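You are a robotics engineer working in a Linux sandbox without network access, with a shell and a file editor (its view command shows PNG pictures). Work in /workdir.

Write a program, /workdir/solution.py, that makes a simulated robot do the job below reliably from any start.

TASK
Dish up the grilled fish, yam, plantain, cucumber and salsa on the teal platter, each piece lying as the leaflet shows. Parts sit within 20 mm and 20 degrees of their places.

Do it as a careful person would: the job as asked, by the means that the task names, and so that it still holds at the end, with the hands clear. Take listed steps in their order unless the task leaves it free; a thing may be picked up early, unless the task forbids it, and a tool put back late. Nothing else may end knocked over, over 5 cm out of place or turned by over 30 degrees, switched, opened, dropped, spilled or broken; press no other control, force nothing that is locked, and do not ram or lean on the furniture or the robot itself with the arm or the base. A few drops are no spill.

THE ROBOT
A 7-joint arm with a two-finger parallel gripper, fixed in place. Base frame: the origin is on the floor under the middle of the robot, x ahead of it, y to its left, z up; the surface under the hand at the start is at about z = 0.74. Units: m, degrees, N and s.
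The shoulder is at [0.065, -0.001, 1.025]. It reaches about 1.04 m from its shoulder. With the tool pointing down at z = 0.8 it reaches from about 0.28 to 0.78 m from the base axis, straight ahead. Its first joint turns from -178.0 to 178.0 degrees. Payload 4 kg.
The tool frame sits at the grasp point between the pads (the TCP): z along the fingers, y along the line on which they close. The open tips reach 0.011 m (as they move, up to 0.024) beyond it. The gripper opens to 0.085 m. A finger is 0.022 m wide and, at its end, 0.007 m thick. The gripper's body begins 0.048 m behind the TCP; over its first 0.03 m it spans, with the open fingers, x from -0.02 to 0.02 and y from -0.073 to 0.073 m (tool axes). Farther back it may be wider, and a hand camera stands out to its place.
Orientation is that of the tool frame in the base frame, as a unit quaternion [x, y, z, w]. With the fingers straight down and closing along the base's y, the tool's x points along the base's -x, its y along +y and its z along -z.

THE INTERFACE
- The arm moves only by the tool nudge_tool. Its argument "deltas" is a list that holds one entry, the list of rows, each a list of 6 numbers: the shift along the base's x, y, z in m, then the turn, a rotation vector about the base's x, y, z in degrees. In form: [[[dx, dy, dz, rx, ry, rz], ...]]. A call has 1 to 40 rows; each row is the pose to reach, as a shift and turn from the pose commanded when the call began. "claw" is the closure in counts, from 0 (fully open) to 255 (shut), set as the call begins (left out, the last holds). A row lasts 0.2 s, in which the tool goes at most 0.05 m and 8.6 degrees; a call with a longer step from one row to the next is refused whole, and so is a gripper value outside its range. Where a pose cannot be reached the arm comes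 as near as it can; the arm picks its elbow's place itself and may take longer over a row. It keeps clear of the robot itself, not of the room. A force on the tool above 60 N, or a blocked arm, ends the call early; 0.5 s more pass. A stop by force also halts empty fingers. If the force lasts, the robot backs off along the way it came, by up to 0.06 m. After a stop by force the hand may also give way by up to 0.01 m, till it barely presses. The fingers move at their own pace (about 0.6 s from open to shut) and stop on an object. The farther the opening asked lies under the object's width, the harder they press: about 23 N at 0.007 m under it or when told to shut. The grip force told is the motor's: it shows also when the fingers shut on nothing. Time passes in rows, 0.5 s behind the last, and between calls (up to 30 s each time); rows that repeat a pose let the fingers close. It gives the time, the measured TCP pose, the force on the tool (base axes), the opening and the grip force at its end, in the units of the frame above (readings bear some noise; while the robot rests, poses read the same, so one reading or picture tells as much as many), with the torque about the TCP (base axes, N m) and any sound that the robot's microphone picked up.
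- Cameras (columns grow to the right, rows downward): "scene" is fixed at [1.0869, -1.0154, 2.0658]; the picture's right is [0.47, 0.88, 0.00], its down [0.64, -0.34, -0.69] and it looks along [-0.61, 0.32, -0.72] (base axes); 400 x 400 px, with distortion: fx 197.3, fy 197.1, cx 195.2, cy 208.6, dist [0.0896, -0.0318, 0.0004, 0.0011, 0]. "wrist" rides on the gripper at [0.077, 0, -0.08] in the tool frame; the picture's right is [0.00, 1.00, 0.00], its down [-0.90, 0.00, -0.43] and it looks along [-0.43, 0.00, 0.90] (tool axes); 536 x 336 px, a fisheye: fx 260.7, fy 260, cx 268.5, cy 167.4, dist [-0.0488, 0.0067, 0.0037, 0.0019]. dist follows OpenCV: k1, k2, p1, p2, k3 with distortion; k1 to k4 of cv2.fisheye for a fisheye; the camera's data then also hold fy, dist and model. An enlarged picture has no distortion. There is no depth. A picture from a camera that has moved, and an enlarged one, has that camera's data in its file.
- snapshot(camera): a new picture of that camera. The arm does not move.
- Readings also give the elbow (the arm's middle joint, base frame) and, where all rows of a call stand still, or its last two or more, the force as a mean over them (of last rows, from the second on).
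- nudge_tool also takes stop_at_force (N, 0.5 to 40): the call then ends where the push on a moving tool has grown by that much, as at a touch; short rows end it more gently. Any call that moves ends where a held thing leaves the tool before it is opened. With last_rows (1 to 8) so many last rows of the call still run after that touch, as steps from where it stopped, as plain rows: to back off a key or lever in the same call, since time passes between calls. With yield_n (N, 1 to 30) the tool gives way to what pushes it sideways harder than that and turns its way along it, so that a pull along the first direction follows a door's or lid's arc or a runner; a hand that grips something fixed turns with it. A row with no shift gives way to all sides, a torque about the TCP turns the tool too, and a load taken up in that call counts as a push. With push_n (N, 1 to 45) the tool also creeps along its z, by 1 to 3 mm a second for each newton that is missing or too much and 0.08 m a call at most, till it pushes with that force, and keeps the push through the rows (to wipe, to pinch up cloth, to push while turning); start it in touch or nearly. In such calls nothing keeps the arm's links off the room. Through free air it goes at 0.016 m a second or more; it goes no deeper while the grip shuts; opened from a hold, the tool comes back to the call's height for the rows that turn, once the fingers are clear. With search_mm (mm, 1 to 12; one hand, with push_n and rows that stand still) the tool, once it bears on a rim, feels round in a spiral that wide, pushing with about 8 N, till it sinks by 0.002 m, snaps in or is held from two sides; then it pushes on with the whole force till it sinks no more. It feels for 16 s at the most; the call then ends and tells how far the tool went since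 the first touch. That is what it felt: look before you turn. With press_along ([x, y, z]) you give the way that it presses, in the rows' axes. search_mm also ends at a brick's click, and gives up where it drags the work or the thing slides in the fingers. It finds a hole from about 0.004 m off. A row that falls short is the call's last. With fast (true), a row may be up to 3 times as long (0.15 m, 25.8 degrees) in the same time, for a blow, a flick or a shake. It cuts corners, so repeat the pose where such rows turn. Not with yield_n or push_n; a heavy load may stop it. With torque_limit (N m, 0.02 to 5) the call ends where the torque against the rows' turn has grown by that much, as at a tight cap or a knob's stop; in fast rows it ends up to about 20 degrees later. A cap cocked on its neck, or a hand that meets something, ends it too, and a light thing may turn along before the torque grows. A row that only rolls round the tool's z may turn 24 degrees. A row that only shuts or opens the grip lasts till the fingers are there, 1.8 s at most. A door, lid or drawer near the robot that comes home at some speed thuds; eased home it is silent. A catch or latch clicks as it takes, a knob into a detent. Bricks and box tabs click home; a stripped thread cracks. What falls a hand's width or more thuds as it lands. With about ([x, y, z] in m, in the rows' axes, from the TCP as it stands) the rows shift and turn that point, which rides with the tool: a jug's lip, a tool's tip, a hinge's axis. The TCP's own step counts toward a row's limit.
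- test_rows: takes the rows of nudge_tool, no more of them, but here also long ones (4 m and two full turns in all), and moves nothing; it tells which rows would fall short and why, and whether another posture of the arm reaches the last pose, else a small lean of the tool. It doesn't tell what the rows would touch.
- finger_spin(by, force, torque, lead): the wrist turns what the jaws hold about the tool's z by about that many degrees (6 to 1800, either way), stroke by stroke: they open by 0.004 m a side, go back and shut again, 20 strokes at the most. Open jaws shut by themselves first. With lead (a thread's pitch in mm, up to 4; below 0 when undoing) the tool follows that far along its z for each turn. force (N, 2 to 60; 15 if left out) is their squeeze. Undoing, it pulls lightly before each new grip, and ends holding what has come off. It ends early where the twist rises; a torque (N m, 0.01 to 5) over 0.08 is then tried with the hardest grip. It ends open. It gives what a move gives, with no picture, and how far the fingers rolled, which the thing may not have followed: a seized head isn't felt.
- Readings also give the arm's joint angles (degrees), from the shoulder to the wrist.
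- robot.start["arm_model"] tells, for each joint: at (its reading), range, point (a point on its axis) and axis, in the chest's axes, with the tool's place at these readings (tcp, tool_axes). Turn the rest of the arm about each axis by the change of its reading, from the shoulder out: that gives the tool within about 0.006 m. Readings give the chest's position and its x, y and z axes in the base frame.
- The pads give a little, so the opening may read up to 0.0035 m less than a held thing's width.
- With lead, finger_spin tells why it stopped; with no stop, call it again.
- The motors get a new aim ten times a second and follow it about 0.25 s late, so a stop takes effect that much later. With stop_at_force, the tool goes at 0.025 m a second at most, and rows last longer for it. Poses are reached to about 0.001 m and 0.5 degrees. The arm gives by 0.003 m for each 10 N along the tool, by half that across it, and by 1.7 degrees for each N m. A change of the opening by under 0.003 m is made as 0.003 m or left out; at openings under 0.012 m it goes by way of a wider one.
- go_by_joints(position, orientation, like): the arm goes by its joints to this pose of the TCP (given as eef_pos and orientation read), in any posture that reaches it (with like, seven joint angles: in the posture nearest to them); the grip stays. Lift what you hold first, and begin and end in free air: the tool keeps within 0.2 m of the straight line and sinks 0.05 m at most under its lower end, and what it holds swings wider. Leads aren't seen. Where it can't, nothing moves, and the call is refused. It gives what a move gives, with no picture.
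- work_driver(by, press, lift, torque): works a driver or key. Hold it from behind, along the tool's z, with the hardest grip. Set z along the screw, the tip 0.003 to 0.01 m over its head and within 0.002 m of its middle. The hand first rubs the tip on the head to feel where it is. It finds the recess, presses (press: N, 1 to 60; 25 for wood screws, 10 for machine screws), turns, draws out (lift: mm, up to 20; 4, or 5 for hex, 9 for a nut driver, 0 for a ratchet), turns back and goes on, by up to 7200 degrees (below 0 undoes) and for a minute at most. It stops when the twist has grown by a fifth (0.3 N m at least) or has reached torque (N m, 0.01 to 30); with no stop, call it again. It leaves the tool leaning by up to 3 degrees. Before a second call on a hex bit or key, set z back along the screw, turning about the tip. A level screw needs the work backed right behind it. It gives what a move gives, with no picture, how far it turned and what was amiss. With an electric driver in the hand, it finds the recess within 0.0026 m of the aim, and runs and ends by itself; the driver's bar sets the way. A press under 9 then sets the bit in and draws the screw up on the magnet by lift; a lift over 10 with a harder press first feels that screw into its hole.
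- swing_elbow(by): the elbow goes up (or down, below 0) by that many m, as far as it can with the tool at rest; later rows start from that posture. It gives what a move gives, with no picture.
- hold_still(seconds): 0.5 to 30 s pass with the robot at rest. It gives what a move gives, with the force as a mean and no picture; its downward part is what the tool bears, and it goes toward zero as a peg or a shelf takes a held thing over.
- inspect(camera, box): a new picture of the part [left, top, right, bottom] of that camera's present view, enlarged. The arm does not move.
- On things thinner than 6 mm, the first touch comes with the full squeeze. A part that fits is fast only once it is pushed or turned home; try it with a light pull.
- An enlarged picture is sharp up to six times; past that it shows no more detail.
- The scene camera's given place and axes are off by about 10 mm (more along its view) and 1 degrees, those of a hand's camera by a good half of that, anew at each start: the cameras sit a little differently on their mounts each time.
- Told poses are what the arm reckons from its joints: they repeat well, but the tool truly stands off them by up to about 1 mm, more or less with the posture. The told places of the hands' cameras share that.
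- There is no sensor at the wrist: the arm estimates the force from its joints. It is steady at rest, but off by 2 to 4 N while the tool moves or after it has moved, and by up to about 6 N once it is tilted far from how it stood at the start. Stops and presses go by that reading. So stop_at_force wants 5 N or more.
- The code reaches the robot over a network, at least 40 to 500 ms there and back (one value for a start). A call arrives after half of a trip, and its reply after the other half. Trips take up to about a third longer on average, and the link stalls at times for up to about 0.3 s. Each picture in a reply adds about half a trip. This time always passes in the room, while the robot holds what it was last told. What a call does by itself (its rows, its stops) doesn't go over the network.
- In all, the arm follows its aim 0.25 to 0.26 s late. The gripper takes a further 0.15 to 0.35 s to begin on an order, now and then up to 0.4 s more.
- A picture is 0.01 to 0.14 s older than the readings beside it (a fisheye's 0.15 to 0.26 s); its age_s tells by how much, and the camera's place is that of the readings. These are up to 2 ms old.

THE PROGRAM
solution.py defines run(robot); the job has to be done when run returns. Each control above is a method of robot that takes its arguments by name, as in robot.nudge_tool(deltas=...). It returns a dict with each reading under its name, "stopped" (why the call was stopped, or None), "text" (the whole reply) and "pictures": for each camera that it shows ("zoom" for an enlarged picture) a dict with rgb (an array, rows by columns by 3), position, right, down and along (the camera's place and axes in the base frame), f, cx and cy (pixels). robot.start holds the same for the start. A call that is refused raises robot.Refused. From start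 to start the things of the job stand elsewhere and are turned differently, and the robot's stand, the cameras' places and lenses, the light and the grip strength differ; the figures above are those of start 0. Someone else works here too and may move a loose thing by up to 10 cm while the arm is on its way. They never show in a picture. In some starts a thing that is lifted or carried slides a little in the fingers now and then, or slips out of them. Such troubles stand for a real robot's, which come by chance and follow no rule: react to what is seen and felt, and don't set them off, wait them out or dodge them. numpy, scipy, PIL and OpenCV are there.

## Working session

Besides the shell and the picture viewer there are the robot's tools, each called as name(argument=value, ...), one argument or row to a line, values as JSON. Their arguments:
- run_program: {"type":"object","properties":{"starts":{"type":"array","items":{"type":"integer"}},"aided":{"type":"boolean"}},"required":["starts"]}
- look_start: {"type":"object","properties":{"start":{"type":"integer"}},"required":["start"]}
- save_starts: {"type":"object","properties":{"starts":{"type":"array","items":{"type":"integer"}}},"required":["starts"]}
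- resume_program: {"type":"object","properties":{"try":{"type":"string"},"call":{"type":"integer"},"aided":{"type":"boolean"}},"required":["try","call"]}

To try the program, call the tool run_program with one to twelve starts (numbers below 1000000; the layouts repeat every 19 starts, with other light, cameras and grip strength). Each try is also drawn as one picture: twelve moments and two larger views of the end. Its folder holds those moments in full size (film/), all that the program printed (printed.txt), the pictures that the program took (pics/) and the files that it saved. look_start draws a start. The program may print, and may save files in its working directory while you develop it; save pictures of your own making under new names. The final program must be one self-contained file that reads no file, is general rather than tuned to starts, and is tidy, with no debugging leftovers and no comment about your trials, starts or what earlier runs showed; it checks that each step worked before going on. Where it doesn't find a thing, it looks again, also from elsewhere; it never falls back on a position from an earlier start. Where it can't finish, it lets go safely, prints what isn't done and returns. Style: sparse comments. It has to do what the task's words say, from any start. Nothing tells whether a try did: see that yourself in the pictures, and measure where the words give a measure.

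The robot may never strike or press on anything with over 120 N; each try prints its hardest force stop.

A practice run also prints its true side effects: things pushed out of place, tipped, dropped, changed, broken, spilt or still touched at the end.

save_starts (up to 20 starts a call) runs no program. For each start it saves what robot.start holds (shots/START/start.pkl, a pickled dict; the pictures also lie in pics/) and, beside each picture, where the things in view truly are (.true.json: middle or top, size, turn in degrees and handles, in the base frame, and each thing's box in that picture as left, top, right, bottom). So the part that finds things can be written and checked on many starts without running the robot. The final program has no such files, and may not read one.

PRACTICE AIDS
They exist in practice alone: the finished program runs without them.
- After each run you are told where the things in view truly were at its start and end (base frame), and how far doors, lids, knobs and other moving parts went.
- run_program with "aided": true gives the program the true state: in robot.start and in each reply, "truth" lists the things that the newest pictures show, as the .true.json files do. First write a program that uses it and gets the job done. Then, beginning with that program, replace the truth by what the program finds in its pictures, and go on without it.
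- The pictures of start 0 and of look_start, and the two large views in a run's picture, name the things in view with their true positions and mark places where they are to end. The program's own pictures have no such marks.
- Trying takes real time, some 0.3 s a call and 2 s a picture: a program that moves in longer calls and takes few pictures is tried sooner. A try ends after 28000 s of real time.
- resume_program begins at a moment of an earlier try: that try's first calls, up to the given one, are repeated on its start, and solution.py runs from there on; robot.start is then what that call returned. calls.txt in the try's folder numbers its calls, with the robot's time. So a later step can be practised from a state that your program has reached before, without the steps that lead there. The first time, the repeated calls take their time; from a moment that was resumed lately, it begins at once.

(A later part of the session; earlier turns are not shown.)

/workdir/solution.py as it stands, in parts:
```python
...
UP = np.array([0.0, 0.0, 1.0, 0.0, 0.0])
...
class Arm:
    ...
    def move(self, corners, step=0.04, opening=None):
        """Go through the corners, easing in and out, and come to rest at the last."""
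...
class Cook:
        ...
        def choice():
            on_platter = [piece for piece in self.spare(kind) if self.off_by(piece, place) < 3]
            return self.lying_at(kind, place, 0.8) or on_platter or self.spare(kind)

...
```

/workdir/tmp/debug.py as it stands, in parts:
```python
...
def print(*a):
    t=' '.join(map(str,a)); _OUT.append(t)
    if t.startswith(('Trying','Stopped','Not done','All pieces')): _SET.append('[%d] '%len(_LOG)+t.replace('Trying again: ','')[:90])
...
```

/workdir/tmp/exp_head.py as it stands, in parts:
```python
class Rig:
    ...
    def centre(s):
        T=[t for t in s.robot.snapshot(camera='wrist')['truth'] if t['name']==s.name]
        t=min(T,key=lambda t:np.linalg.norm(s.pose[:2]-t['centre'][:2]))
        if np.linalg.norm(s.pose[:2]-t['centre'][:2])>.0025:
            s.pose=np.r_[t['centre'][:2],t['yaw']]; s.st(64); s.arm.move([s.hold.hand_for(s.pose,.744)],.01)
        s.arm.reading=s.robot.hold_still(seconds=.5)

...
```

```bash
cd /workdir; tail -32 runs/027_start18/solution.py; python - <<'EOF'
import pickle,numpy as np
D=pickle.load(open('runs/027_start18/D.pkl','rb'))
print(len(D)); print(D[0])
from collections import defaultdict
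G=defaultdict(list)
for d in D:
    G[round(85*(1-round(255*(1-d[0]/85.3))/255))].append(d)
for k in sorted(G):
    print('ASK',k,len(G[k]))
    for d in G[k][:26]:
        print('  %.1f n%s s%.0f'%(d[0],d[1],d[2]),' '.join('%.2f:%.1f@%.1f'%tuple(r[:3]) for r in d[3]))
EOF
```

```text
        arm=s.arm; t=arm.reading['time']; arm.set_fingers(o/1000); r=arm.reading
        return round(arm.opening*1e3,1),r['gripper_force'],round(r['time']-t,1)
    def centre(s):
        T=[t for t in s.robot.snapshot(camera='wrist')['truth'] if t['name']==s.name]
        t=min(T,key=lambda t:np.linalg.norm(s.pose[:2]-t['centre'][:2]))
        if np.linalg.norm(s.pose[:2]-t['centre'][:2])>.0025:
            s.pose=np.r_[t['centre'][:2],t['yaw']]; s.st(64); s.arm.move([s.hold.hand_for(s.pose,.744)],.01)
        s.arm.reading=s.robot.hold_still(seconds=.5)

def series(robot,which,ask,start,n,prev=None):
    if prev: prev.arm.move([prev.arm.pose+.08*UP]); robot.start={**prev.arm.reading,'truth':robot.start['truth']}
    g=Rig(robot,which=which,lean=(6,18)[which]); R=[]; bad=0
    for i in range(n):
        R.append(g.st(ask)); g.st(start)
        bad+=R[-1][0]+R[-1][1]/2.4<53.2
        if bad>=2: break
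    A=np.array(R); W=A[:,0]+A[:,1]/2.4
    print('ask',ask,'n',len(R),'first',R[:2],'W',W[::max(1,len(W)//6)].round(1),'long',int((A[:,2]>1.75).sum()),'last',R[-3:])
    return g

def run(robot):
    import pickle
    robot.start['truth']=[dict(name='c',centre=[.704,-.019,.75],yaw=30)]
    g=Rig(robot,'c','cucumber'); arm=g.arm; D=[]; rng=np.random.default_rng(1); sg=1
    try:
      for i in range(330):
        ask=(36,32.3,31.7,31.1,30.2)[i%5]+rng.uniform(-.3,.3); n=int(rng.choice([1,1,1,2,2,3,4,5,6,7])); g.st(rng.uniform(40,46)); sg=-sg; a=arm.reading
        r=robot.nudge_tool(deltas=[[[0,0,0,0,0,sg*1.0*(k+1)] for k in range(n)]],claw=claw_for(ask/1000))
        r2=robot.hold_still(seconds=.5); 
        r3=robot.nudge_tool(deltas=[[[0,0,0,0,0,-sg*n/2],[0,0,0,0,0,-sg*n]]]); arm.reading=r3
        D.append((ask,n,a['gripper_width']*1e3,[(q['time']-a['time'],q['gripper_width']*1e3,q['gripper_force']) for q in (r,r2,r3)]))
    finally: pickle.dump(D,open('D.pkl','wb'))
330
(36.007092974820154, 5, 41.099999999999994, [(1.6999999999999993, 36.0, 0.0), (2.8000000000000007, 36.0, 0.1), (3.8999999999999986, 36.0, 0.1)])
ASK 30 66
  30.4 n6 s41 1.90:32.3@10.1 3.10:32.3@10.1 4.10:32.3@10.8
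  30.5 n1 s45 1.40:32.3@10.0 2.60:32.3@10.6 3.60:32.3@10.7
  30.5 n2 s43 1.90:32.3@8.8 3.00:32.3@8.8 4.10:32.3@8.4
  30.0 n3 s45 1.80:32.3@10.2 2.90:32.3@10.4 4.00:32.3@10.4
  30.1 n7 s44 2.20:32.3@10.1 3.30:32.3@9.7 4.40:32.3@10.3
  30.2 n2 s44 1.60:32.3@13.0 2.80:32.3@11.6 3.80:32.3@10.7
  29.9 n5 s41 1.70:32.3@13.6 2.80:32.3@13.0 3.90:32.3@12.9
  30.1 n1 s44 1.30:32.3@12.6 2.50:32.3@11.6 3.60:32.3@11.8
  30.1 n2 s42 1.10:32.3@12.8 2.30:32.3@10.8 3.30:32.3@11.3
  30.1 n6 s42 1.90:32.3@12.0 3.00:32.3@12.5 4.10:32.3@12.1
  30.4 n5 s45 1.70:32.6@10.1 2.90:32.6@9.4 3.90:32.6@9.6
  30.2 n1 s40 1.40:32.3@12.2 2.60:32.3@11.8 3.60:32.3@11.8
  30.1 n7 s44 2.10:32.3@11.0 3.30:32.3@11.0 4.30:32.3@11.0
  30.1 n2 s42 1.10:32.3@12.1 2.20:32.3@12.5 3.30:32.3@12.0
  30.1 n2 s41 1.70:32.6@9.8 2.90:32.6@9.2 4.00:32.6@8.9
  30.0 n2 s41 1.70:32.3@11.3 2.90:32.3@11.4 4.00:32.3@11.2
  29.9 n6 s43 1.90:32.3@11.5 3.10:32.3@11.9 4.10:32.3@11.8
  30.2 n7 s41 2.10:32.3@11.5 3.40:32.3@11.6 4.50:32.3@11.2
  30.4 n2 s46 1.10:32.3@10.1 2.30:32.3@11.1 3.30:32.3@9.9
  30.3 n1 s44 1.30:32.6@9.2 2.50:32.6@9.6 3.60:32.6@9.1
  30.2 n7 s42 2.70:32.3@10.3 3.90:32.3@9.9 5.00:32.3@10.4
  30.4 n2 s43 1.10:32.3@10.5 2.30:32.3@9.9 3.30:32.3@10.1
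  30.4 n6 s45 1.90:32.3@10.3 3.00:32.3@10.7 4.10:32.3@10.6
  29.9 n2 s41 1.60:32.3@11.6 2.80:32.3@11.4 3.80:32.3@11.2
  30.1 n7 s44 2.10:32.3@11.1 3.30:32.3@11.4 4.30:32.3@11.2
  29.9 n1 s42 1.40:32.3@12.0 2.60:32.3@12.1 3.60:32.3@11.8
ASK 31 96
  31.1 n6 s41 1.80:32.6@6.3 3.00:32.6@5.8 4.10:32.6@6.1
  31.5 n1 s42 1.40:32.6@6.4 2.50:32.6@6.3 3.60:32.6@6.5
  31.3 n1 s43 1.30:32.3@12.1 2.50:33.3@5.7 3.60:32.6@6.0
  31.3 n1 s44 1.30:32.6@5.4 2.50:32.6@5.6 3.50:32.6@5.4
  31.6 n6 s45 1.80:32.6@6.3 3.00:32.6@6.6 4.10:32.6@6.9
  31.1 n4 s44 1.50:32.6@7.7 2.70:32.6@8.1 3.70:32.6@8.0
  31.4 n1 s45 1.30:32.6@5.2 2.50:32.6@4.8 3.60:32.6@4.8
  31.3 n6 s42 2.60:33.7@3.9 3.70:32.6@4.7 4.80:32.6@4.3
  30.9 n1 s46 1.30:32.3@8.5 2.50:32.3@9.5 3.60:32.3@9.4
  30.9 n1 s45 1.40:32.0@13.2 2.60:32.6@7.8 3.60:32.6@7.8
  31.4 n1 s42 1.40:32.6@7.5 2.50:32.6@7.1 3.60:32.6@6.9
  31.1 n4 s44 1.40:32.6@7.7 2.60:32.6@7.4 3.70:32.6@7.3
  31.6 n7 s41 2.10:33.3@5.1 3.20:33.3@4.9 4.30:33.3@5.0
  31.4 n3 s42 1.20:32.6@13.7 2.40:33.3@6.0 4.00:33.3@4.8
  31.2 n2 s45 1.60:32.6@6.3 2.80:32.6@5.8 3.80:32.6@6.5
  31.6 n7 s46 2.10:33.3@5.0 3.20:33.3@5.0 4.30:33.3@5.2
  31.3 n3 s44 1.20:32.6@7.1 2.40:32.6@7.4 3.50:32.6@7.4
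  31.5 n2 s43 1.60:32.6@6.3 2.80:32.6@7.1 3.80:32.6@6.3
  31.3 n7 s44 2.90:32.6@5.9 4.10:32.6@6.0 5.20:32.6@6.4
  30.9 n1 s45 1.30:32.3@13.2 2.50:32.6@8.3 3.60:32.6@8.9
  31.5 n2 s46 1.10:32.6@6.5 2.20:32.6@6.8 3.30:32.6@6.7
  31.3 n6 s44 2.70:34.3@1.7 3.90:32.6@6.9 4.90:32.6@7.5
  31.3 n2 s41 1.60:32.6@6.5 2.70:32.6@7.0 3.80:32.6@6.2
  31.1 n2 s43 1.10:32.6@6.2 2.30:32.6@6.1 3.30:32.6@5.8
  31.3 n4 s41 1.40:32.6@7.3 2.60:32.6@7.4 3.70:32.6@7.6
  30.9 n1 s41 1.30:32.3@9.4 2.50:32.3@9.4 3.60:32.3@10.0
ASK 32 102
  32.6 n7 s42 2.00:33.3@2.8 3.20:33.3@2.3 4.30:33.3@3.0
  31.7 n1 s42 1.50:31.6@29.9 2.70:32.6@12.2 3.80:33.3@5.1
  32.3 n7 s43 2.00:33.3@4.5 3.20:33.3@4.1 4.20:33.3@3.7
  32.1 n3 s46 1.30:33.3@3.9 2.50:33.3@4.2 3.50:33.3@4.4
  31.7 n1 s44 1.40:31.6@29.8 2.50:31.3@31.0 3.50:33.7@6.1
  32.4 n5 s44 1.70:33.3@3.4 2.90:33.3@3.9 3.90:33.3@3.9
  32.5 n5 s40 1.70:33.3@2.1 2.90:33.3@1.6 3.90:33.3@2.3
  32.2 n2 s44 1.60:33.3@4.4 2.80:33.3@3.9 3.80:33.3@4.4
  31.9 n1 s46 1.30:31.3@30.1 2.50:33.3@3.2 3.80:41.1@0.0
  32.5 n4 s45 1.50:33.7@2.4 2.70:33.7@2.2 3.70:33.7@1.8
  31.8 n1 s44 1.40:31.6@30.4 2.50:32.6@8.4 3.80:38.8@1.6
  32.4 n5 s42 2.00:34.3@0.1 3.20:33.3@4.8 4.20:33.3@4.6
  32.4 n2 s44 1.60:31.6@27.5 2.70:33.7@2.1 3.50:33.7@2.3
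  32.1 n1 s42 1.40:33.3@4.1 2.60:33.3@4.6 3.60:33.3@4.5
  31.8 n2 s43 1.10:32.3@13.1 2.20:33.3@4.1 3.70:38.1@2.4
  32.2 n1 s42 1.40:31.6@28.9 2.60:31.6@30.5 3.50:34.3@1.9
  32.0 n1 s41 1.30:33.3@4.0 2.50:33.3@3.4 3.60:33.3@3.6
  32.5 n2 s40 1.50:36.7@0.3 2.70:33.7@2.2 3.30:33.7@2.3
  31.8 n4 s42 1.60:31.6@28.6 2.70:33.3@4.5 3.80:33.3@4.8
  32.2 n1 s46 1.30:33.3@3.8 2.50:33.3@4.3 3.60:33.3@4.4
  32.6 n1 s42 1.40:31.6@27.8 2.60:33.7@2.8 3.20:33.7@2.3
  31.8 n6 s41 2.10:33.3@6.7 3.30:33.3@5.2 4.40:33.3@5.3
  32.5 n5 s42 2.20:33.7@3.5 3.30:33.7@2.3 4.40:33.7@2.2
  31.9 n4 s40 2.20:33.3@4.5 3.40:33.3@4.5 4.50:33.3@4.7
  32.4 n2 s46 1.10:32.3@21.8 2.20:33.7@2.0 2.90:33.7@2.9
  31.8 n1 s42 1.40:31.6@29.9 2.50:32.6@7.6 3.70:40.5@0.1
ASK 36 66
  36.0 n5 s41 1.70:36.0@0.0 2.80:36.0@0.1 3.90:36.0@0.1
  36.2 n3 s42 1.30:35.7@0.1 2.40:35.7@0.0 3.50:35.7@0.1
  36.1 n1 s42 1.30:36.7@0.1 2.50:36.7@0.1 3.60:36.7@0.0
  36.0 n1 s41 1.30:36.0@0.0 2.50:36.0@0.0 3.60:36.0@0.1
  36.1 n5 s42 1.60:36.4@0.0 2.80:36.4@0.1 3.80:36.4@0.0
  36.1 n1 s45 1.40:35.7@0.1 2.60:35.7@0.1 3.60:35.7@0.0
  35.7 n2 s46 1.00:35.7@0.0 2.20:35.7@0.2 3.30:35.7@0.0
  35.9 n6 s42 1.80:35.4@0.1 3.00:35.7@0.1 4.10:35.7@0.1
  36.1 n1 s46 1.40:36.4@0.0 2.60:36.4@0.1 3.60:36.4@0.0
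  36.2 n1 s44 1.30:36.4@0.1 2.50:36.4@0.1 3.60:36.4@0.1
  35.9 n1 s42 1.30:35.7@0.0 2.50:35.7@0.1 3.60:35.7@0.0
  36.1 n3 s43 1.30:36.0@0.0 2.40:36.0@0.0 3.50:36.0@0.1
  36.3 n2 s42 1.10:36.4@0.1 2.20:36.4@0.0 3.30:36.4@0.0
  36.1 n7 s44 2.10:36.7@0.1 3.20:36.4@0.0 4.30:36.7@0.0
  36.0 n1 s42 1.30:36.4@0.1 2.50:36.4@0.0 3.60:36.4@0.0
  36.2 n7 s44 2.10:36.0@0.0 3.30:36.0@0.0 4.30:36.0@0.2
  36.0 n1 s44 1.40:36.4@0.0 2.60:36.4@0.1 3.60:36.4@0.1
  36.2 n7 s44 2.10:36.4@0.1 3.20:36.4@0.1 4.30:36.4@0.0
  36.1 n7 s40 2.10:36.4@0.0 3.20:36.4@0.1 4.30:36.4@0.0
  36.3 n4 s41 1.50:35.7@0.1 2.60:35.7@0.1 3.70:35.7@0.1
  36.1 n2 s43 1.60:36.0@0.1 2.80:36.0@0.0 3.80:36.0@0.1
  35.7 n6 s45 1.90:35.7@0.2 3.10:35.7@0.0 4.20:35.7@0.1
  35.7 n6 s44 1.90:36.0@0.1 3.00:36.0@0.1 4.10:36.0@0.0
  36.1 n5 s44 1.60:35.7@0.1 2.80:35.7@0.1 3.90:35.7@0.1
  35.9 n2 s44 1.60:35.7@0.0 2.70:35.7@0.1 3.80:35.7@0.0
  35.9 n3 s42 1.30:35.7@0.0 2.40:35.7@0.0 3.50:35.7@0.0
```

```bash
cd /workdir; python - <<'EOF'
import pickle,numpy as np
D=pickle.load(open('runs/027_start18/D.pkl','rb'))
from collections import defaultdict
G=defaultdict(list)
for i,d in enumerate(D):
    G[round(255*(1-d[0]/85.3))].append((i,)+d)
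for k in range(157,164):
    print('C',k,'%.2f'%(85*(1-k/255)),len(G[k]))
    for i,a,n,s,R in sorted(G[k],key=lambda d:d[3]):
        print('  i%d n%d s%.1f'%(i,n,s),' '.join('%.1f:%.1f@%.0f'%tuple(r[:3]) for r in R[:2]), '%.1f@%.0f'%R[2][1:3])
for k in (146,147,148,149):
    print(k,'%.2f'%(85*(1-k/255)),' '.join('%.1f>%.1f'%(s,R[2][1]) for i,a,n,s,R in sorted(G[k],key=lambda d:d[3])))
EOF
```

```text
C 157 32.67 0
C 158 32.33 36
  i281 n1 s39.4 1.4:33.3@2 2.5:33.3@2 33.3@2
  i21 n5 s40.5 1.7:33.3@2 2.9:33.3@2 33.3@2
  i61 n2 s40.5 1.5:36.7@0 2.7:33.7@2 33.7@2
  i246 n3 s40.5 1.3:33.3@2 2.4:33.3@2 33.3@2
  i101 n1 s40.8 1.4:31.6@28 2.5:33.3@3 33.7@2
  i171 n1 s40.8 1.4:31.6@29 2.5:33.7@2 33.7@2
  i201 n1 s40.8 1.3:33.3@3 2.5:33.3@3 33.3@3
  i71 n1 s41.5 1.4:31.6@28 2.6:33.7@3 33.7@2
  i86 n3 s41.5 1.2:31.6@31 2.4:33.7@3 33.7@3
  i181 n7 s41.5 2.0:33.7@2 3.2:33.7@2 33.7@2
  i221 n5 s41.5 2.0:35.7@0 3.1:39.1@0 33.3@2
  i241 n1 s41.5 1.4:33.7@2 2.5:33.7@2 33.7@2
  i1 n7 s42.2 2.0:33.3@3 3.2:33.3@2 33.3@3
  i76 n5 s42.2 2.2:33.7@4 3.3:33.7@2 33.7@2
  i156 n1 s42.2 1.3:31.6@29 2.5:33.7@3 33.7@3
  i266 n6 s42.2 1.9:33.7@2 3.0:33.7@2 33.7@2
  i36 n5 s42.5 2.0:34.3@0 3.2:33.3@5 33.3@5
  i121 n3 s42.5 1.3:31.6@29 2.5:34.0@5 33.3@5
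  i231 n5 s42.5 1.7:33.3@2 2.9:33.3@2 33.3@2
  i146 n2 s42.8 1.6:33.3@3 2.8:33.3@4 33.3@4
  i236 n1 s42.8 1.4:31.3@28 2.5:33.3@2 33.3@2
  i256 n2 s42.8 1.1:32.3@22 2.2:33.3@2 33.3@2
  i321 n2 s43.2 1.1:32.0@0 2.3:32.0@0 32.0@0
  i126 n2 s43.5 1.6:31.6@29 2.8:33.7@2 33.7@2
  i296 n4 s43.5 1.5:32.6@0 2.6:32.6@0 32.6@0
  i16 n5 s43.9 1.7:33.3@3 2.9:33.3@4 33.3@4
  i41 n2 s44.5 1.6:31.6@28 2.7:33.7@2 33.7@2
  i291 n1 s44.5 1.3:32.6@0 2.5:32.6@0 32.6@0
  i31 n4 s44.9 1.5:33.7@2 2.7:33.7@2 33.7@2
  i186 n5 s44.9 2.2:35.4@0 3.3:34.3@0 33.7@2
  i206 n7 s44.9 2.4:36.0@2 3.5:34.3@0 33.3@4
  i216 n6 s44.9 1.8:33.3@2 3.0:33.3@1 33.3@2
  i81 n2 s45.6 1.1:32.3@22 2.2:33.7@2 33.7@3
  i151 n1 s45.6 1.3:31.6@29 2.5:33.3@4 33.3@3
  i251 n1 s45.6 1.4:31.6@28 2.6:33.3@3 33.3@2
  i301 n6 s45.6 1.9:32.6@0 3.0:32.6@0 32.6@0
C 159 32.00 33
  i131 n4 s40.5 2.3:33.7@3 3.4:35.4@0 31.6@29
  i56 n1 s40.8 1.3:33.3@4 2.5:33.3@3 33.3@4
  i96 n4 s40.8 1.4:33.3@5 2.6:33.3@4 33.3@4
  i111 n7 s40.8 2.1:33.3@3 3.3:33.3@4 33.3@3
  i116 n5 s40.8 1.7:33.3@4 2.9:33.3@4 33.3@3
  i136 n1 s40.8 1.4:31.6@32 2.6:33.7@3 33.7@3
  i141 n7 s40.8 2.1:33.3@4 3.3:33.3@4 33.3@4
  i196 n2 s40.8 1.1:33.3@4 2.2:33.3@4 33.3@4
  i286 n3 s40.8 1.2:32.6@4 2.4:32.6@3 32.6@4
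  i51 n1 s41.5 1.4:31.6@29 2.6:31.6@30 34.3@2
  i91 n1 s41.5 1.3:33.3@4 2.5:33.3@4 33.3@4
  i157 n4 s42.2 1.6:32.3@12 2.8:33.3@3 33.3@4
  i46 n1 s42.5 1.4:33.3@4 2.6:33.3@5 33.3@4
  i267 n1 s42.5 1.3:31.3@29 2.5:33.3@6 32.6@4
  i6 n7 s42.8 2.0:33.3@4 3.2:33.3@4 33.3@4
  i191 n7 s42.8 2.1:33.3@4 3.3:33.3@4 33.3@4
  i261 n2 s42.8 1.5:33.3@3 2.7:33.3@4 33.3@3
  i26 n2 s43.5 1.6:33.3@4 2.8:33.3@4 33.3@4
  i117 n1 s43.5 1.4:33.3@4 2.5:33.3@4 33.3@3
  i226 n3 s43.5 1.3:32.6@4 2.5:32.6@4 32.6@4
  i276 n7 s43.5 2.0:33.3@3 3.3:33.3@4 33.3@4
  i176 n6 s43.9 1.8:33.3@5 3.0:33.3@4 33.3@4
  i326 n3 s43.9 1.3:32.0@0 2.5:32.0@0 32.0@0
  i161 n7 s44.5 2.3:33.3@5 3.4:33.3@4 33.3@4
  i211 n3 s44.5 1.2:33.3@3 2.4:33.3@5 33.3@4
  i166 n5 s44.9 2.1:35.7@0 3.3:33.3@5 33.3@5
  i271 n4 s44.9 1.5:33.3@4 2.6:33.3@4 33.3@4
  i311 n7 s44.9 2.0:32.0@0 3.2:32.0@0 32.0@0
  i316 n2 s44.9 1.6:32.0@0 2.8:32.0@1 32.0@0
  i11 n3 s45.6 1.3:33.3@4 2.5:33.3@4 33.3@4
  i66 n1 s45.6 1.3:33.3@4 2.5:33.3@4 33.3@4
  i106 n1 s45.6 1.4:33.3@4 2.5:33.3@4 33.3@4
  i306 n4 s45.9 1.5:32.0@0 2.6:32.0@0 32.0@0
C 160 31.67 33
  i77 n4 s40.1 2.2:33.3@4 3.4:33.3@4 33.3@5
  i102 n1 s40.1 1.5:31.6@29 2.7:32.6@14 33.3@3
  i167 n7 s40.1 2.1:31.6@31 3.3:33.3@4 33.3@5
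  i227 n3 s40.8 1.2:31.3@30 2.4:32.6@9 40.5@1
  i277 n5 s40.8 2.1:32.6@7 3.3:33.3@4 33.3@4
  i297 n1 s40.8 1.3:31.6@0 2.5:31.6@1 31.6@0
  i72 n6 s41.1 2.1:33.3@7 3.3:33.3@5 33.3@5
  i222 n2 s41.1 1.0:32.3@14 2.2:33.3@5 32.6@4
  i97 n2 s41.5 1.1:32.3@13 2.2:33.7@3 31.6@31
  i107 n1 s41.5 1.3:31.6@29 2.5:33.3@10 33.3@3
  i192 n7 s41.5 2.4:33.3@6 3.6:33.3@5 33.3@5
  i2 n1 s42.2 1.5:31.6@30 2.7:32.6@12 33.3@5
  i82 n1 s42.2 1.4:31.6@30 2.5:32.6@8 40.5@0
  i62 n4 s42.5 1.6:31.6@29 2.7:33.3@4 33.3@5
  i47 n2 s42.8 1.1:32.3@13 2.2:33.3@4 38.1@2
  i122 n2 s42.8 1.1:32.3@14 2.2:33.7@3 33.3@4
  i207 n6 s42.8 2.3:32.6@3 3.5:32.6@5 32.6@5
  i272 n5 s42.8 2.1:38.8@2 3.3:33.3@4 33.3@4
  i87 n1 s43.2 1.4:31.6@30 2.5:34.3@0 33.7@4
  i12 n1 s43.5 1.4:31.6@30 2.5:31.3@31 33.7@6
  i112 n7 s43.9 2.1:40.8@0 3.2:32.3@0 32.3@13
  i142 n5 s43.9 2.3:32.6@9 3.5:31.6@30 32.6@14
  i147 n1 s43.9 1.4:31.6@29 2.5:32.3@11 33.3@3
  i187 n7 s43.9 2.4:37.1@2 3.5:33.3@4 33.3@4
  i217 n7 s43.9 2.2:39.1@2 3.4:33.3@4 33.3@4
  i32 n1 s44.5 1.4:31.6@30 2.5:32.6@8 38.8@2
  i197 n6 s44.9 2.1:33.3@3 3.3:41.1@0 31.6@30
  i262 n1 s44.9 1.4:31.3@29 2.6:32.6@8 33.3@3
  i287 n1 s44.9 1.4:32.6@3 2.5:32.6@3 32.6@3
  i152 n2 s45.2 1.1:32.6@6 2.2:32.6@7 32.6@7
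  i182 n2 s45.2 1.1:32.6@8 2.3:33.3@4 33.3@4
  i232 n3 s45.2 1.3:32.0@25 2.4:33.3@2 32.6@5
  i27 n1 s45.6 1.3:31.3@30 2.5:33.3@3 41.1@0
C 161 31.33 45
  i242 n1 s40.1 1.3:32.6@5 2.5:32.6@5 32.6@5
  i327 n1 s40.1 1.4:31.3@0 2.5:31.3@0 31.3@0
  i127 n4 s40.5 1.5:33.3@5 2.6:33.3@5 33.3@5
  i198 n5 s40.5 1.7:32.6@7 2.8:32.6@7 32.6@8
  i248 n2 s40.5 1.1:32.3@8 2.2:33.3@3 32.6@6
  i73 n2 s40.8 1.6:32.6@6 2.7:32.6@7 32.6@6
  i123 n7 s40.8 2.0:32.6@7 3.2:32.6@7 32.6@7
  i312 n1 s40.8 1.4:32.0@0 2.6:32.0@0 32.0@0
  i42 n7 s41.1 2.1:33.3@5 3.2:33.3@5 33.3@5
  i153 n7 s41.1 2.0:33.3@5 3.2:33.3@5 33.3@5
  i7 n1 s41.5 1.4:32.6@6 2.5:32.6@6 32.6@6
  i37 n1 s41.5 1.4:32.6@8 2.5:32.6@7 32.6@7
  i43 n3 s41.5 1.2:32.6@14 2.4:33.3@6 33.3@5
  i278 n3 s41.5 1.4:32.3@12 2.6:32.6@5 32.6@5
  i302 n1 s42.2 1.4:32.0@0 2.6:32.0@0 32.0@0
  i23 n6 s42.5 2.6:33.7@4 3.7:32.6@5 32.6@4
  i57 n2 s42.8 1.6:32.6@6 2.8:32.6@7 32.6@6
  i92 n4 s42.8 1.5:32.6@7 2.7:32.6@7 32.6@7
  i137 n4 s42.8 1.5:32.6@7 2.6:32.6@7 32.6@8
  i162 n7 s42.8 2.0:32.6@7 3.2:32.6@7 32.6@8
  i172 n7 s43.2 2.1:32.6@7 3.3:32.6@8 32.6@8
  i247 n3 s43.2 1.2:32.6@5 2.4:32.6@5 32.6@5
  i252 n6 s43.2 1.8:32.6@4 3.0:32.6@5 32.6@5
  i257 n7 s43.2 2.1:32.6@5 3.3:32.6@5 32.6@5
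  i188 n2 s43.5 1.5:32.3@12 2.7:33.3@5 33.3@5
  i233 n2 s43.5 1.0:32.3@8 2.2:41.5@0 31.3@31
  i173 n2 s43.9 1.6:33.3@6 2.7:33.3@5 33.3@6
  i177 n3 s43.9 1.3:32.6@7 2.5:32.6@7 32.6@7
  i303 n6 s43.9 1.9:32.0@0 3.0:32.0@0 32.0@0
  i292 n4 s44.5 1.5:31.6@0 2.7:31.6@0 31.6@0
  i17 n6 s44.9 1.8:32.6@6 3.0:32.6@7 32.6@7
  i118 n1 s44.9 1.4:32.6@7 2.6:32.6@7 32.6@7
  i132 n6 s44.9 1.9:32.6@8 3.0:32.6@7 32.6@7
  i202 n7 s44.9 2.2:40.8@0 3.3:32.6@7 32.6@8
  i212 n4 s44.9 1.5:32.6@7 2.6:32.6@7 32.6@7
  i313 n2 s44.9 1.6:32.0@0 2.7:32.0@0 32.0@0
  i22 n1 s45.2 1.3:32.6@5 2.5:32.6@5 32.6@5
  i237 n2 s45.2 1.6:32.6@5 2.8:32.6@5 32.6@5
  i282 n1 s45.2 1.3:32.6@4 2.5:32.6@4 32.6@4
  i67 n2 s45.6 1.1:32.6@6 2.2:32.6@7 32.6@7
  i52 n7 s45.9 2.1:33.3@5 3.2:33.3@5 33.3@5
  i307 n7 s45.9 2.0:32.0@0 3.2:32.0@0 32.0@0
  i317 n5 s45.9 1.7:30.9@0 2.8:30.9@0 31.3@0
  i322 n1 s45.9 1.4:31.3@0 2.5:31.3@0 31.3@0
  i93 n3 s46.2 1.2:33.3@5 2.4:33.3@5 33.3@4
C 162 31.00 39
  i98 n5 s40.1 1.7:32.6@8 2.8:32.6@7 32.6@7
  i203 n1 s40.1 1.3:32.6@8 2.5:32.6@7 32.6@8
  i323 n7 s40.1 2.0:31.3@0 3.2:31.3@0 31.3@0
  i113 n1 s40.5 1.3:32.6@7 2.5:32.6@7 32.6@8
  i143 n2 s40.5 1.5:32.6@8 2.7:32.6@7 32.6@8
  i208 n1 s40.5 1.4:32.6@6 2.5:32.6@6 32.6@6
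  i268 n5 s40.5 2.5:32.6@6 3.6:32.6@5 32.6@6
  i3 n6 s40.8 1.8:32.6@6 3.0:32.6@6 32.6@6
  i83 n4 s40.8 1.4:32.6@7 2.6:32.6@7 32.6@8
  i148 n2 s40.8 1.1:33.3@6 2.3:33.3@6 33.3@6
  i298 n5 s40.8 1.7:30.9@0 2.9:30.9@0 30.9@0
  i228 n3 s41.5 1.3:32.6@6 2.4:32.6@5 32.6@6
  i238 n1 s41.5 1.4:32.3@7 2.5:32.3@8 32.3@7
  i263 n1 s41.5 1.4:32.6@8 2.6:32.6@7 32.6@7
  i283 n1 s41.5 1.4:29.9@2 2.6:29.6@1 29.6@0
  i133 n3 s42.2 1.2:32.6@7 2.4:32.6@8 32.6@7
  i163 n2 s42.2 1.1:32.6@7 2.3:32.6@7 32.6@7
  i243 n2 s42.5 1.6:32.6@7 2.8:32.6@7 32.6@7
  i273 n7 s42.5 2.1:32.6@6 3.4:32.6@6 32.6@6
  i78 n2 s42.8 1.1:32.6@6 2.3:32.6@6 32.6@6
  i158 n1 s42.8 1.3:32.6@8 2.5:32.6@8 32.6@8
  i168 n2 s42.8 1.6:33.3@7 2.7:33.3@5 33.3@7
  i218 n2 s42.8 1.1:32.6@6 2.2:32.6@6 32.6@6
  i293 n6 s42.8 1.9:30.9@0 3.0:30.9@0 30.9@0
  i8 n1 s43.2 1.3:32.3@12 2.5:33.3@6 32.6@6
  i138 n2 s43.2 1.5:32.6@3 2.7:32.6@8 32.6@7
  i13 n1 s43.5 1.3:32.6@5 2.5:32.6@6 32.6@5
  i253 n3 s43.5 1.3:32.6@7 2.4:32.6@8 32.6@8
  i258 n6 s43.5 1.9:32.3@8 3.0:32.3@7 32.3@7
  i18 n4 s43.9 1.5:32.6@8 2.7:32.6@8 32.6@8
  i38 n4 s43.9 1.4:32.6@8 2.6:32.6@7 32.6@7
  i58 n7 s43.9 2.9:32.6@6 4.1:32.6@6 32.6@6
  i53 n3 s44.5 1.2:32.6@7 2.4:32.6@7 32.6@7
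  i68 n6 s44.5 2.7:34.3@2 3.9:32.6@7 32.6@8
  i48 n2 s44.9 1.6:32.6@6 2.8:32.6@6 32.6@6
  i318 n1 s44.9 1.3:30.9@0 2.5:30.9@0 30.9@0
  i178 n4 s45.2 2.0:32.6@2 3.1:33.3@5 32.6@8
  i288 n6 s45.6 1.8:32.3@8 3.0:32.3@7 32.3@8
  i308 n1 s45.9 1.4:30.9@0 2.5:30.9@0 30.9@0
C 163 30.67 12
  i88 n1 s40.8 1.3:32.3@9 2.5:32.3@9 32.3@10
  i183 n3 s40.8 1.2:32.3@10 2.4:32.3@9 32.3@9
  i223 n2 s40.8 1.1:32.3@10 2.3:32.3@9 32.3@9
  i193 n2 s41.5 1.1:32.3@14 2.2:32.6@8 32.6@8
  i108 n1 s42.2 1.3:32.3@13 2.5:32.6@8 32.6@8
  i213 n4 s42.2 1.4:32.3@10 2.6:32.3@9 32.3@9
  i103 n1 s42.8 1.3:32.3@14 2.5:32.6@8 32.6@8
  i328 n1 s43.2 1.3:31.3@0 2.5:31.3@0 31.3@0
  i33 n1 s44.9 1.4:32.0@13 2.6:32.6@8 32.6@8
  i63 n1 s44.9 1.3:32.3@13 2.5:32.6@8 32.6@9
  i128 n7 s45.6 2.0:32.6@8 3.2:32.6@8 32.6@8
  i28 n1 s45.9 1.3:32.3@8 2.5:32.3@10 32.3@9
146 36.33 
147 36.00 40.5>36.4 40.5>36.4 40.8>36.0 40.8>35.7 40.8>36.7 40.8>36.0 41.1>36.0 41.5>35.7 41.5>36.7 41.5>36.4 41.5>36.4 41.5>35.7 41.5>36.4 41.5>35.7 41.5>35.7 41.5>35.7 41.5>35.7 41.5>35.7 42.5>36.4 42.8>36.0 42.8>36.0 42.8>35.7 43.5>36.7 43.5>36.4 43.5>35.7 43.5>36.4 43.5>36.4 43.5>36.4 43.5>35.7 43.5>35.7 43.9>36.0 44.5>36.4 44.5>36.4 44.9>35.7 44.9>36.0 45.6>36.4 45.6>36.4 45.9>36.0
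148 35.67 40.5>35.7 40.8>36.0 40.8>36.0 40.8>35.7 40.8>36.0 40.8>36.0 41.5>35.7 41.5>35.7 41.5>35.7 41.5>35.7 42.2>36.0 42.5>35.7 42.5>35.7 42.8>36.0 42.8>36.0 42.8>36.0 42.8>35.7 43.2>36.0 43.5>35.7 43.9>36.0 44.5>35.7 44.9>35.7 44.9>35.7 44.9>35.7 44.9>35.7 44.9>36.0 45.6>35.7 45.6>35.7
149 35.33 
```

```bash
cd /workdir; cat > tmp/exp.py <<'EOF'
def run(robot):
    import pickle
    g=Rig(robot,which=0,lean=6); arm=g.arm; D=[]; rng=np.random.default_rng(1)
    def go(c,n=1):
        t=arm.reading['time']; arm.reading=r=robot.nudge_tool(deltas=[[[0.0]*6]*n],claw=int(c)); return (r['time']-t,r['gripper_width']*1e3,r['gripper_force'])
    def still():
        t=arm.reading['time']; arm.reading=r=robot.hold_still(seconds=.5); return (r['time']-t,r['gripper_width']*1e3,r['gripper_force'])
    C=lambda w:round(255*(1-w/85))
    print([np.round(go(255,8),1).tolist() for _ in range(3)])
    try:
      for i in range(360):
        c=int(rng.integers(C(29.5),C(21.5))); s=int(rng.choice([33,38,52])); a=go(C(s),2)
        D.append((c,s,a,go(c),still()))
    finally: pickle.dump(D,open('D.pkl','wb'))
EOF
cat src/[a-z]_*.py tmp/exp_head.py tmp/exp.py > solution.py; python -c "import solution"; rm -rf __pycache__
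cat > tmp/g.py <<'EOF'
import pickle,sys,numpy as np
from collections import defaultdict
for f in sys.argv[1:]:
    D=pickle.load(open(f+'/D.pkl','rb')); print(f,len(D))
    G=defaultdict(list)
    for d in D: G[d[0]].append(d)
    for c in sorted(G):
        A=np.array([d[4] for d in G[c]]); w,F=np.median(A[:,1]),np.median(A[:,2]); ask=85*(1-c/255)
        s='%d %.1f w%.1f lag%.1f F%4.1f |'%(c,ask,w,w-ask,F)
        for st in sorted({d[1] for d in D}):
            s+=' %-26s'%' '.join(('%.0f'%max(d[3][2],d[4][2]) if max(d[3][2],d[4][2])>F+2.5 else 'o' if abs(d[3][1]-w)>1.2 or abs(d[4][1]-w)>1.2 else '.') for d in G[c] if d[1]==st)+'|'
        print(s)
EOF
```

```text
(no output)
```

run_program(
  starts=[18],
  aided=true,
)

```text
start 18: the program ran to its end; ended at 1551 s after 1086 calls; force stops 0; side effects: dish fish1 broken; picture: runs/030_start18/film.png
truly, at the start (base frame, m): teal platter middle [0.492, 0.334, 0.749], turned -131.0 degrees; grilled fish middle [0.816, 0.172, 0.755], turned -44.0 degrees; grilled fish middle [0.76, 0.114, 0.755], turned -44.0 degrees; yam slice middle [0.403, 0.746, 0.749], turned -148.0 degrees; yam slice middle [0.429, 0.588, 0.753], turned -89.0 degrees; yam slice middle [0.283, 0.611, 0.753], turned -45.0 degrees; yam slice middle [0.219, 0.68, 0.749], turned 70.0 degrees; plantain slice middle [0.219, 0.571, 0.752], turned 45.0 degrees; plantain slice middle [0.288, 0.508, 0.752], turned 107.0 degrees; plantain slice middle [0.229, 0.372, 0.748], turned 144.0 degrees; plantain slice middle [0.186, 0.507, 0.752], turned -45.0 degrees; plantain slice middle [0.274, 0.425, 0.752], turned 8.0 degrees; salsa pot middle [0.645, 0.098, 0.765], turned 81.0 degrees; white tray middle [0.289,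 0.553, 0.746], turned -45.0 degrees
truly, at the end (base frame, m): teal platter middle [0.492, 0.334, 0.749], turned -131.0 degrees; grilled fish middle [0.817, 0.172, 0.755], turned -44.0 degrees; grilled fish middle [0.758, 0.116, 0.755], turned -43.0 degrees; cucumber slice middle [0.748, 0.026, 0.752], turned -44.0 degrees; cucumber slice middle [0.706, -0.018, 0.752], turned -44.0 degrees; salsa pot middle [0.646, 0.099, 0.765], turned 81.0 degrees; red tray middle [0.745, 0.096, 0.746], turned -44.0 degrees; orange napkin middle [1.053, 0.24, 0.759], its own corners [[1.072, 0.309, 0.758], [1.181, 0.246, 0.761], [1.123, 0.141, 0.741], [0.924, 0.26, 0.741]], 38% lying open; fish platter leaflet middle [0.713, 0.565, 0.873], turned -44.0 degrees
[[3.4, 26.9, 29.1], [2.3, 24.8, 35.8], [2.2, 24.8, 35.4]]
```

```bash
cd /workdir; python tmp/g.py runs/030_start18
```

```text
runs/030_start18 360
166 29.7 w29.6 lag-0.1 F 0.1 | . . . .                   | . . .                     | . . . . . .               |
167 29.3 w29.4 lag0.1 F 0.1 | . . . .                   | . . . . . . .             | .                         |
168 29.0 w28.9 lag-0.1 F 0.1 | . o . . .                 | . . . .                   | . . . . .                 |
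169 28.7 w28.6 lag-0.1 F 0.1 | . . . . . . . . . .       | . . . . . . . . .         | . .                       |
170 28.3 w28.6 lag0.3 F 0.1 | . . . . . .               | . . .                     | . .                       |
171 28.0 w28.6 lag0.6 F 0.2 | . .                       | . . .                     | . . . . .                 |
172 27.7 w27.9 lag0.2 F 0.5 | . . . .                   | . . . . . . .             | . . . .                   |
173 27.3 w27.9 lag0.6 F 1.0 | . . .                     | . . . . .                 | . . .                     |
174 27.0 w27.5 lag0.5 F 1.2 | . . . .                   | . . . . . . .             | . . . . . . . .           |
175 26.7 w27.5 lag0.8 F 2.2 | 31 . 30 o . .             | . . .                     | . 28 .                    |
176 26.3 w27.2 lag0.9 F 2.9 | 31 o 12 . o .             | 28 28 24 o .              | . 10 . 31 . 27            |
177 26.0 w26.9 lag0.9 F 4.6 | . . . . 25 .              | . . . . . . . . . o . . . | . . 13 o . o              |
178 25.7 w26.9 lag1.2 F 5.2 | . . . .                   | . . . .                   | . . . 31                  |
179 25.3 w26.5 lag1.2 F 5.6 | o . . 30                  | . . o 12 . o . . o .      | . . .                     |
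180 25.0 w26.5 lag1.5 F 5.3 | 32 o 22                   | 14 .                      | 10 14                     |
181 24.7 w26.5 lag1.8 F 7.6 | . . . . . .               | . . . .                   | . .                       |
182 24.3 w26.5 lag2.2 F 8.3 | .                         | . . . .                   | . . . . . . . . .         |
183 24.0 w25.8 lag1.8 F10.5 | . . . . . . . .           | . . . . . .               | . . .                     |
184 23.7 w25.8 lag2.1 F10.5 | . . . . . . . .           | . .                       | . . 18 . . .              |
185 23.3 w25.8 lag2.5 F11.3 | . . . . . .               | . . . . . .               | . . . . .                 |
186 23.0 w25.5 lag2.5 F13.1 | . . . . .                 | . . . . . .               | . . . .                   |
187 22.7 w25.5 lag2.8 F14.3 | . . . . . . . . . . .     | . . .                     | . . . . . . .             |
188 22.3 w25.5 lag3.2 F14.7 | . . . . .                 | . . .                     | . . . 18 .                |
189 22.0 w25.2 lag3.2 F17.8 | . . . . . . . .           | . . .                     | . . . . . . . .           |
```

```bash
cd /workdir; cat > tmp/exp.py <<'EOF'
def run(robot):
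    import pickle
    rng=np.random.default_rng(0); D=[]
    def go(c):
        r=robot.nudge_tool(deltas=[[[0.0]*6]*2],claw=int(c)); D.append((int(c),r['gripper_width']*1e3,r['time'])); return D[-1][1]
    for s in range(46,60):
        out=[]
        for c in range(88,97):
            go(0); a=go(s); out.append(go(c))
        print(s,'%.1f'%a,' '.join('%.1f'%o for o in out))
    for i in range(60):
        go(rng.integers(30,70)); go(rng.integers(88,97))
    pickle.dump(D,open('D.pkl','wb'))
EOF
cat src/[a-z]_*.py tmp/exp_head.py tmp/exp.py > solution.py; python -c "import solution"; rm -rf __pycache__
```

```text
(no output)
```

run_program(
  starts=[18],
)

```text
start 18: the program ran to its end; ended at 739 s after 498 calls; force stops 0; side effects: none; picture: runs/031_start18/film.png
truly, at the start (base frame, m): teal platter middle [0.492, 0.334, 0.749], turned -131.0 degrees; grilled fish middle [0.816, 0.172, 0.755], turned -44.0 degrees; grilled fish middle [0.76, 0.114, 0.755], turned -44.0 degrees; yam slice middle [0.403, 0.746, 0.749], turned -148.0 degrees; yam slice middle [0.429, 0.588, 0.753], turned -89.0 degrees; yam slice middle [0.283, 0.611, 0.753], turned -45.0 degrees; yam slice middle [0.219, 0.68, 0.749], turned 70.0 degrees; plantain slice middle [0.219, 0.571, 0.752], turned 45.0 degrees; plantain slice middle [0.288, 0.508, 0.752], turned 107.0 degrees; plantain slice middle [0.229, 0.372, 0.748], turned 144.0 degrees; plantain slice middle [0.186, 0.507, 0.752], turned -45.0 degrees; plantain slice middle [0.274, 0.425, 0.752], turned 8.0 degrees; salsa pot middle [0.645, 0.098, 0.765], turned 81.0 degrees; white tray middle [0.289, 0.553, 0.746], turned -45.0 degrees
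truly, at the end (base frame, m): teal platter middle [0.492, 0.334, 0.749], turned -131.0 degrees; grilled fish middle [0.816, 0.172, 0.755], turned -44.0 degrees; grilled fish middle [0.76, 0.114, 0.755], turned -44.0 degrees; yam slice middle [0.403, 0.746, 0.749], turned -148.0 degrees; yam slice middle [0.283, 0.611, 0.753], turned -45.0 degrees; yam slice middle [0.219, 0.68, 0.749], turned 70.0 degrees; plantain slice middle [0.219, 0.571, 0.752], turned 45.0 degrees; plantain slice middle [0.288, 0.508, 0.752], turned 107.0 degrees; plantain slice middle [0.229, 0.372, 0.748], turned 144.0 degrees; plantain slice middle [0.186, 0.507, 0.752], turned -45.0 degrees; plantain slice middle [0.274, 0.425, 0.752], turned 8.0 degrees; salsa pot middle [0.645, 0.098, 0.765], turned 81.0 degrees; white tray middle [0.289, 0.553, 0.746], turned -45.0 degrees
46 70.0 56.1 55.1 55.1 55.1 54.1 54.1 54.1 53.0 53.0
47 70.0 56.1 55.1 55.1 55.1 54.1 54.1 54.1 54.1 52.7
48 68.7 56.1 56.1 54.7 54.7 54.7 54.1 54.1 54.1 52.7
49 69.4 56.1 56.1 55.1 55.1 54.4 54.4 54.4 53.0 53.0
50 68.0 56.4 55.1 55.1 55.1 54.4 54.1 54.1 53.0 53.0
51 68.0 56.1 55.1 55.1 55.1 54.1 54.1 54.1 53.0 53.0
52 68.0 56.1 56.1 54.7 54.7 54.7 54.1 54.1 54.1 52.7
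53 67.3 56.1 56.1 54.7 54.7 54.7 54.1 54.1 53.0 53.0
54 67.3 56.4 55.1 55.1 55.1 54.4 54.4 54.4 53.0 53.0
55 67.3 56.4 55.1 55.1 55.1 54.1 54.1 54.1 53.0 53.0
56 67.3 56.1 55.1 55.1 55.1 54.1 54.1 54.1 53.0 53.0
57 66.0 56.1 56.1 54.7 54.7 54.7 54.1 54.1 54.1 52.7
58 66.3 56.1 56.1 54.7 54.7 54.7 54.1 53.0 53.0 53.0
59 65.3 56.4 55.1 55.1 55.1 54.4 54.4 54.4 53.0 53.0
```

```bash
cd /workdir; python - <<'EOF'
import pickle,glob,numpy as np
D=pickle.load(open(sorted(glob.glob('runs/*_start18/D.pkl'))[-1],'rb'))[-120:]
for c in range(88,97):
    print(c,'%.2f'%(85*(1-c/255)),' '.join('%d:%.1f>%.1f'%(D[i-1][0],D[i-1][1],D[i][1]) for i in sorted(range(1,120,2),key=lambda i:D[i-1][0]) if D[i][0]==c))
EOF
```

```text
88 55.67 31:75.1>56.1 33:74.5>56.4 33:74.1>56.1 42:71.1>56.4 46:70.0>56.1 52:68.3>56.1 56:66.3>56.1 60:65.3>56.1
89 55.33 30:75.1>55.1 52:68.0>55.1 63:64.3>55.1 65:63.2>55.1
90 55.00 33:74.1>55.1 40:72.1>55.1 40:72.1>55.1 42:71.1>55.1 45:70.0>55.1 50:68.3>55.1 58:66.0>55.1
91 54.67 49:69.4>55.1 50:68.0>55.1 51:68.0>55.1 56:66.0>55.1 58:66.0>55.1 60:65.3>55.1 60:65.3>55.1
92 54.33 30:75.1>54.1 46:70.0>54.1 55:67.3>54.4 63:63.9>54.1 64:63.9>54.1
93 54.00 40:72.1>54.1 50:68.3>54.4 51:68.0>54.1 56:66.0>54.1 58:66.0>54.1 58:66.0>54.1 64:64.3>54.4 68:61.9>54.1
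94 53.67 30:75.1>54.1 45:70.0>54.1 53:67.3>54.1 60:65.3>54.1 63:63.9>54.1 68:62.6>54.4
95 53.33 33:74.5>53.0 37:73.1>53.0 41:71.1>53.0 45:70.4>53.0 45:70.0>53.0 46:70.0>53.0 61:65.3>53.0 65:63.2>53.0
96 53.00 32:74.1>53.0 43:71.1>53.0 48:69.4>53.0 52:68.3>53.0 55:67.3>53.0 58:66.0>53.0 62:63.9>53.0
```

```bash
cd /workdir; for d in 022_start18 023_start18 024_start18; do echo "== $d"; awk '/^def run\(robot\)/{n++} n>=2' runs/$d/solution.py | tail -22; done; tail -30 runs/031_start18/calls.txt | head -3
```

```text
== 022_start18
def run(robot):
    import pickle
    arm,st,h=setup(robot); D={}
    print([st(o) for o in (46,60,43,60,43,60,47,60)])
    for start in (60,53):
        for ask in (48,47.3,46.6,46,45,44):
            R=[]
            for rep in range(25): R.append(st(ask)+st(start))
            D[start,ask]=R
    pickle.dump(D,open('D.pkl','wb'))
== 023_start18
def run(robot):
    import pickle
    g=Rig(robot); D=[]; rng=np.random.default_rng(0)
    for o in (48,44,40,38,38): print(g.st(o),end=' '); g.st(60); g.centre()
    for i in range(420):
        if i%15==0: g.centre()
        start=rng.uniform(50,60); ask=rng.uniform(39,46.3)
        a=g.st(start); b=g.st(ask); c=None
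        if b[2]>1.75 or i%10==0:
            r=robot.hold_still(seconds=1.5); g.arm.reading=r; c=(round(r['gripper_width']*1e3,1),r['gripper_force'])
        D.append((start,ask,a,b,c))
    pickle.dump(D,open('D.pkl','wb'))
== 024_start18
def run(robot):
    import pickle
    g=Rig(robot); D=[]; rng=np.random.default_rng(0)
    for o in (48,44,40,36,32,30,30): b=g.st(o); print(b,end=' '); g.st(60); g.centre()
    Ws=[b[0]+b[1]/2.4]
    for i in range(400):
        if i%15==0: g.centre()
        W=np.median(Ws[-5:]); start=W+rng.uniform(4,14); ask=W-rng.uniform(0,6.5)
        a=g.st(start); b=g.st(ask); c=None
        if b[2]>1.75 or i%10==0:
            r=robot.hold_still(seconds=1.5); g.arm.reading=r; c=(round(r['gripper_width']*1e3,1),r['gripper_force'])
        elif b[1]>2 or W-ask>2: Ws.append(b[0]+b[1]/2.4)
        D.append((start,ask-W+46,a,(b[0]-W+46,*b[1:]),c and (c[0]-W+46,c[1])))
        if i%50==0: print('W%.1f'%W,end=' ')
    pickle.dump(D,open('D.pkl','wb'))
469 695.5 s nudge_tool
470 696.9 s nudge_tool
471 698.4 s nudge_tool
```

```bash
cd /workdir; cat > tmp/exp.py <<'EOF'
def run(robot):
    import pickle
    D=[]; rng=np.random.default_rng(1); C=lambda w:round(255*(1-w/85)); g=None
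    try:
      for which in (0,1):
        if g: g.arm.move([g.arm.pose+.08*UP]); robot.start={**g.arm.reading,'truth':robot.start['truth']}
        g=Rig(robot,which=which,lean=(6,24)[which]); arm=g.arm; W=57
        def go(c,n=1):
            t=arm.reading['time']; arm.reading=r=robot.nudge_tool(deltas=[[[0.0]*6]*n],claw=int(c)); return (r['time']-t,r['gripper_width']*1e3,r['gripper_force'])
        def still():
            t=arm.reading['time']; arm.reading=r=robot.hold_still(seconds=1); return (r['time']-t,r['gripper_width']*1e3,r['gripper_force'])
        for i in range(50):
            if i%12==11: g.centre()
            dry=[]
            for c in (74,75,76): go(57); dry.append(go(c)[1])
            a=go(57); top=74+(1 if dry[0]-dry[1]>.5 else 2 if dry[1]-dry[2]>.5 else 0)
            pos=int(rng.choice([0,0,0,1])); want=C(W-rng.uniform(1.8,3.2)); c=top+3*round((want-top)/3)+pos
            b=go(c); e=still(); D.append((which,W,dry,top,pos,c,a,b,e))
            We=e[1]+np.interp(e[2],[0,.5,1.2,2.6,5.1,6.5,12],[0,.3,.9,1.9,2.9,3.7,6])
            if We<W-1.2: W=We
            if W<33: break
    finally: pickle.dump(D,open('D.pkl','wb'))
EOF
cat src/[a-z]_*.py tmp/exp_head.py tmp/exp.py > solution.py; python -c "import solution"; rm -rf __pycache__
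cat > tmp/g2.py <<'EOF'
import pickle,sys,numpy as np
D=pickle.load(open(sys.argv[1]+'/D.pkl','rb'))
for which,W,dry,top,pos,c,a,b,e in D:
    print(which,'W%.0f'%W,'/'.join('%.1f'%(d-60) for d in dry),'p%d'%pos,'%.1f'%(85*(1-c/255)),'%.1f:%.1f@%.1f'%b,'%.1f@%.1f'%e[1:])
EOF
```

```text
(no output)
```

run_program(
  starts=[18],
  aided=true,
)

```text
start 18: the program ran to its end; ended at 1208 s after 924 calls; force stops 0; side effects: dish fish0 broken; dish fish1 broken; dish fish0 is still touched; picture: runs/032_start18/film.png
truly, at the start (base frame, m): teal platter middle [0.492, 0.334, 0.749], turned -131.0 degrees; grilled fish middle [0.816, 0.172, 0.755], turned -44.0 degrees; grilled fish middle [0.76, 0.114, 0.755], turned -44.0 degrees; yam slice middle [0.403, 0.746, 0.749], turned -148.0 degrees; yam slice middle [0.429, 0.588, 0.753], turned -89.0 degrees; yam slice middle [0.283, 0.611, 0.753], turned -45.0 degrees; yam slice middle [0.219, 0.68, 0.749], turned 70.0 degrees; plantain slice middle [0.219, 0.571, 0.752], turned 45.0 degrees; plantain slice middle [0.288, 0.508, 0.752], turned 107.0 degrees; plantain slice middle [0.229, 0.372, 0.748], turned 144.0 degrees; plantain slice middle [0.186, 0.507, 0.752], turned -45.0 degrees; plantain slice middle [0.274, 0.425, 0.752], turned 8.0 degrees; salsa pot middle [0.645, 0.098, 0.765], turned 81.0 degrees; white tray middle [0.289, 0.553, 0.746], turned -45.0 degrees
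truly, at the end (base frame, m): teal platter middle [0.492, 0.334, 0.749], turned -131.0 degrees; grilled fish middle [0.818, 0.169, 0.755], turned -44.0 degrees; grilled fish middle [0.745, 0.111, 0.755], turned -43.0 degrees; cucumber slice middle [0.747, 0.026, 0.752], turned -44.0 degrees; cucumber slice middle [0.705, -0.019, 0.752], turned -44.0 degrees; salsa pot middle [0.645, 0.098, 0.765], turned 81.0 degrees; red tray middle [0.744, 0.095, 0.746], turned -44.0 degrees; orange napkin middle [1.053, 0.24, 0.759], its own corners [[1.072, 0.309, 0.758], [1.181, 0.246, 0.761], [1.123, 0.141, 0.741], [0.924, 0.26, 0.741]], 38% lying open; fish platter leaflet middle [0.713, 0.565, 0.873], turned -44.0 degrees
```

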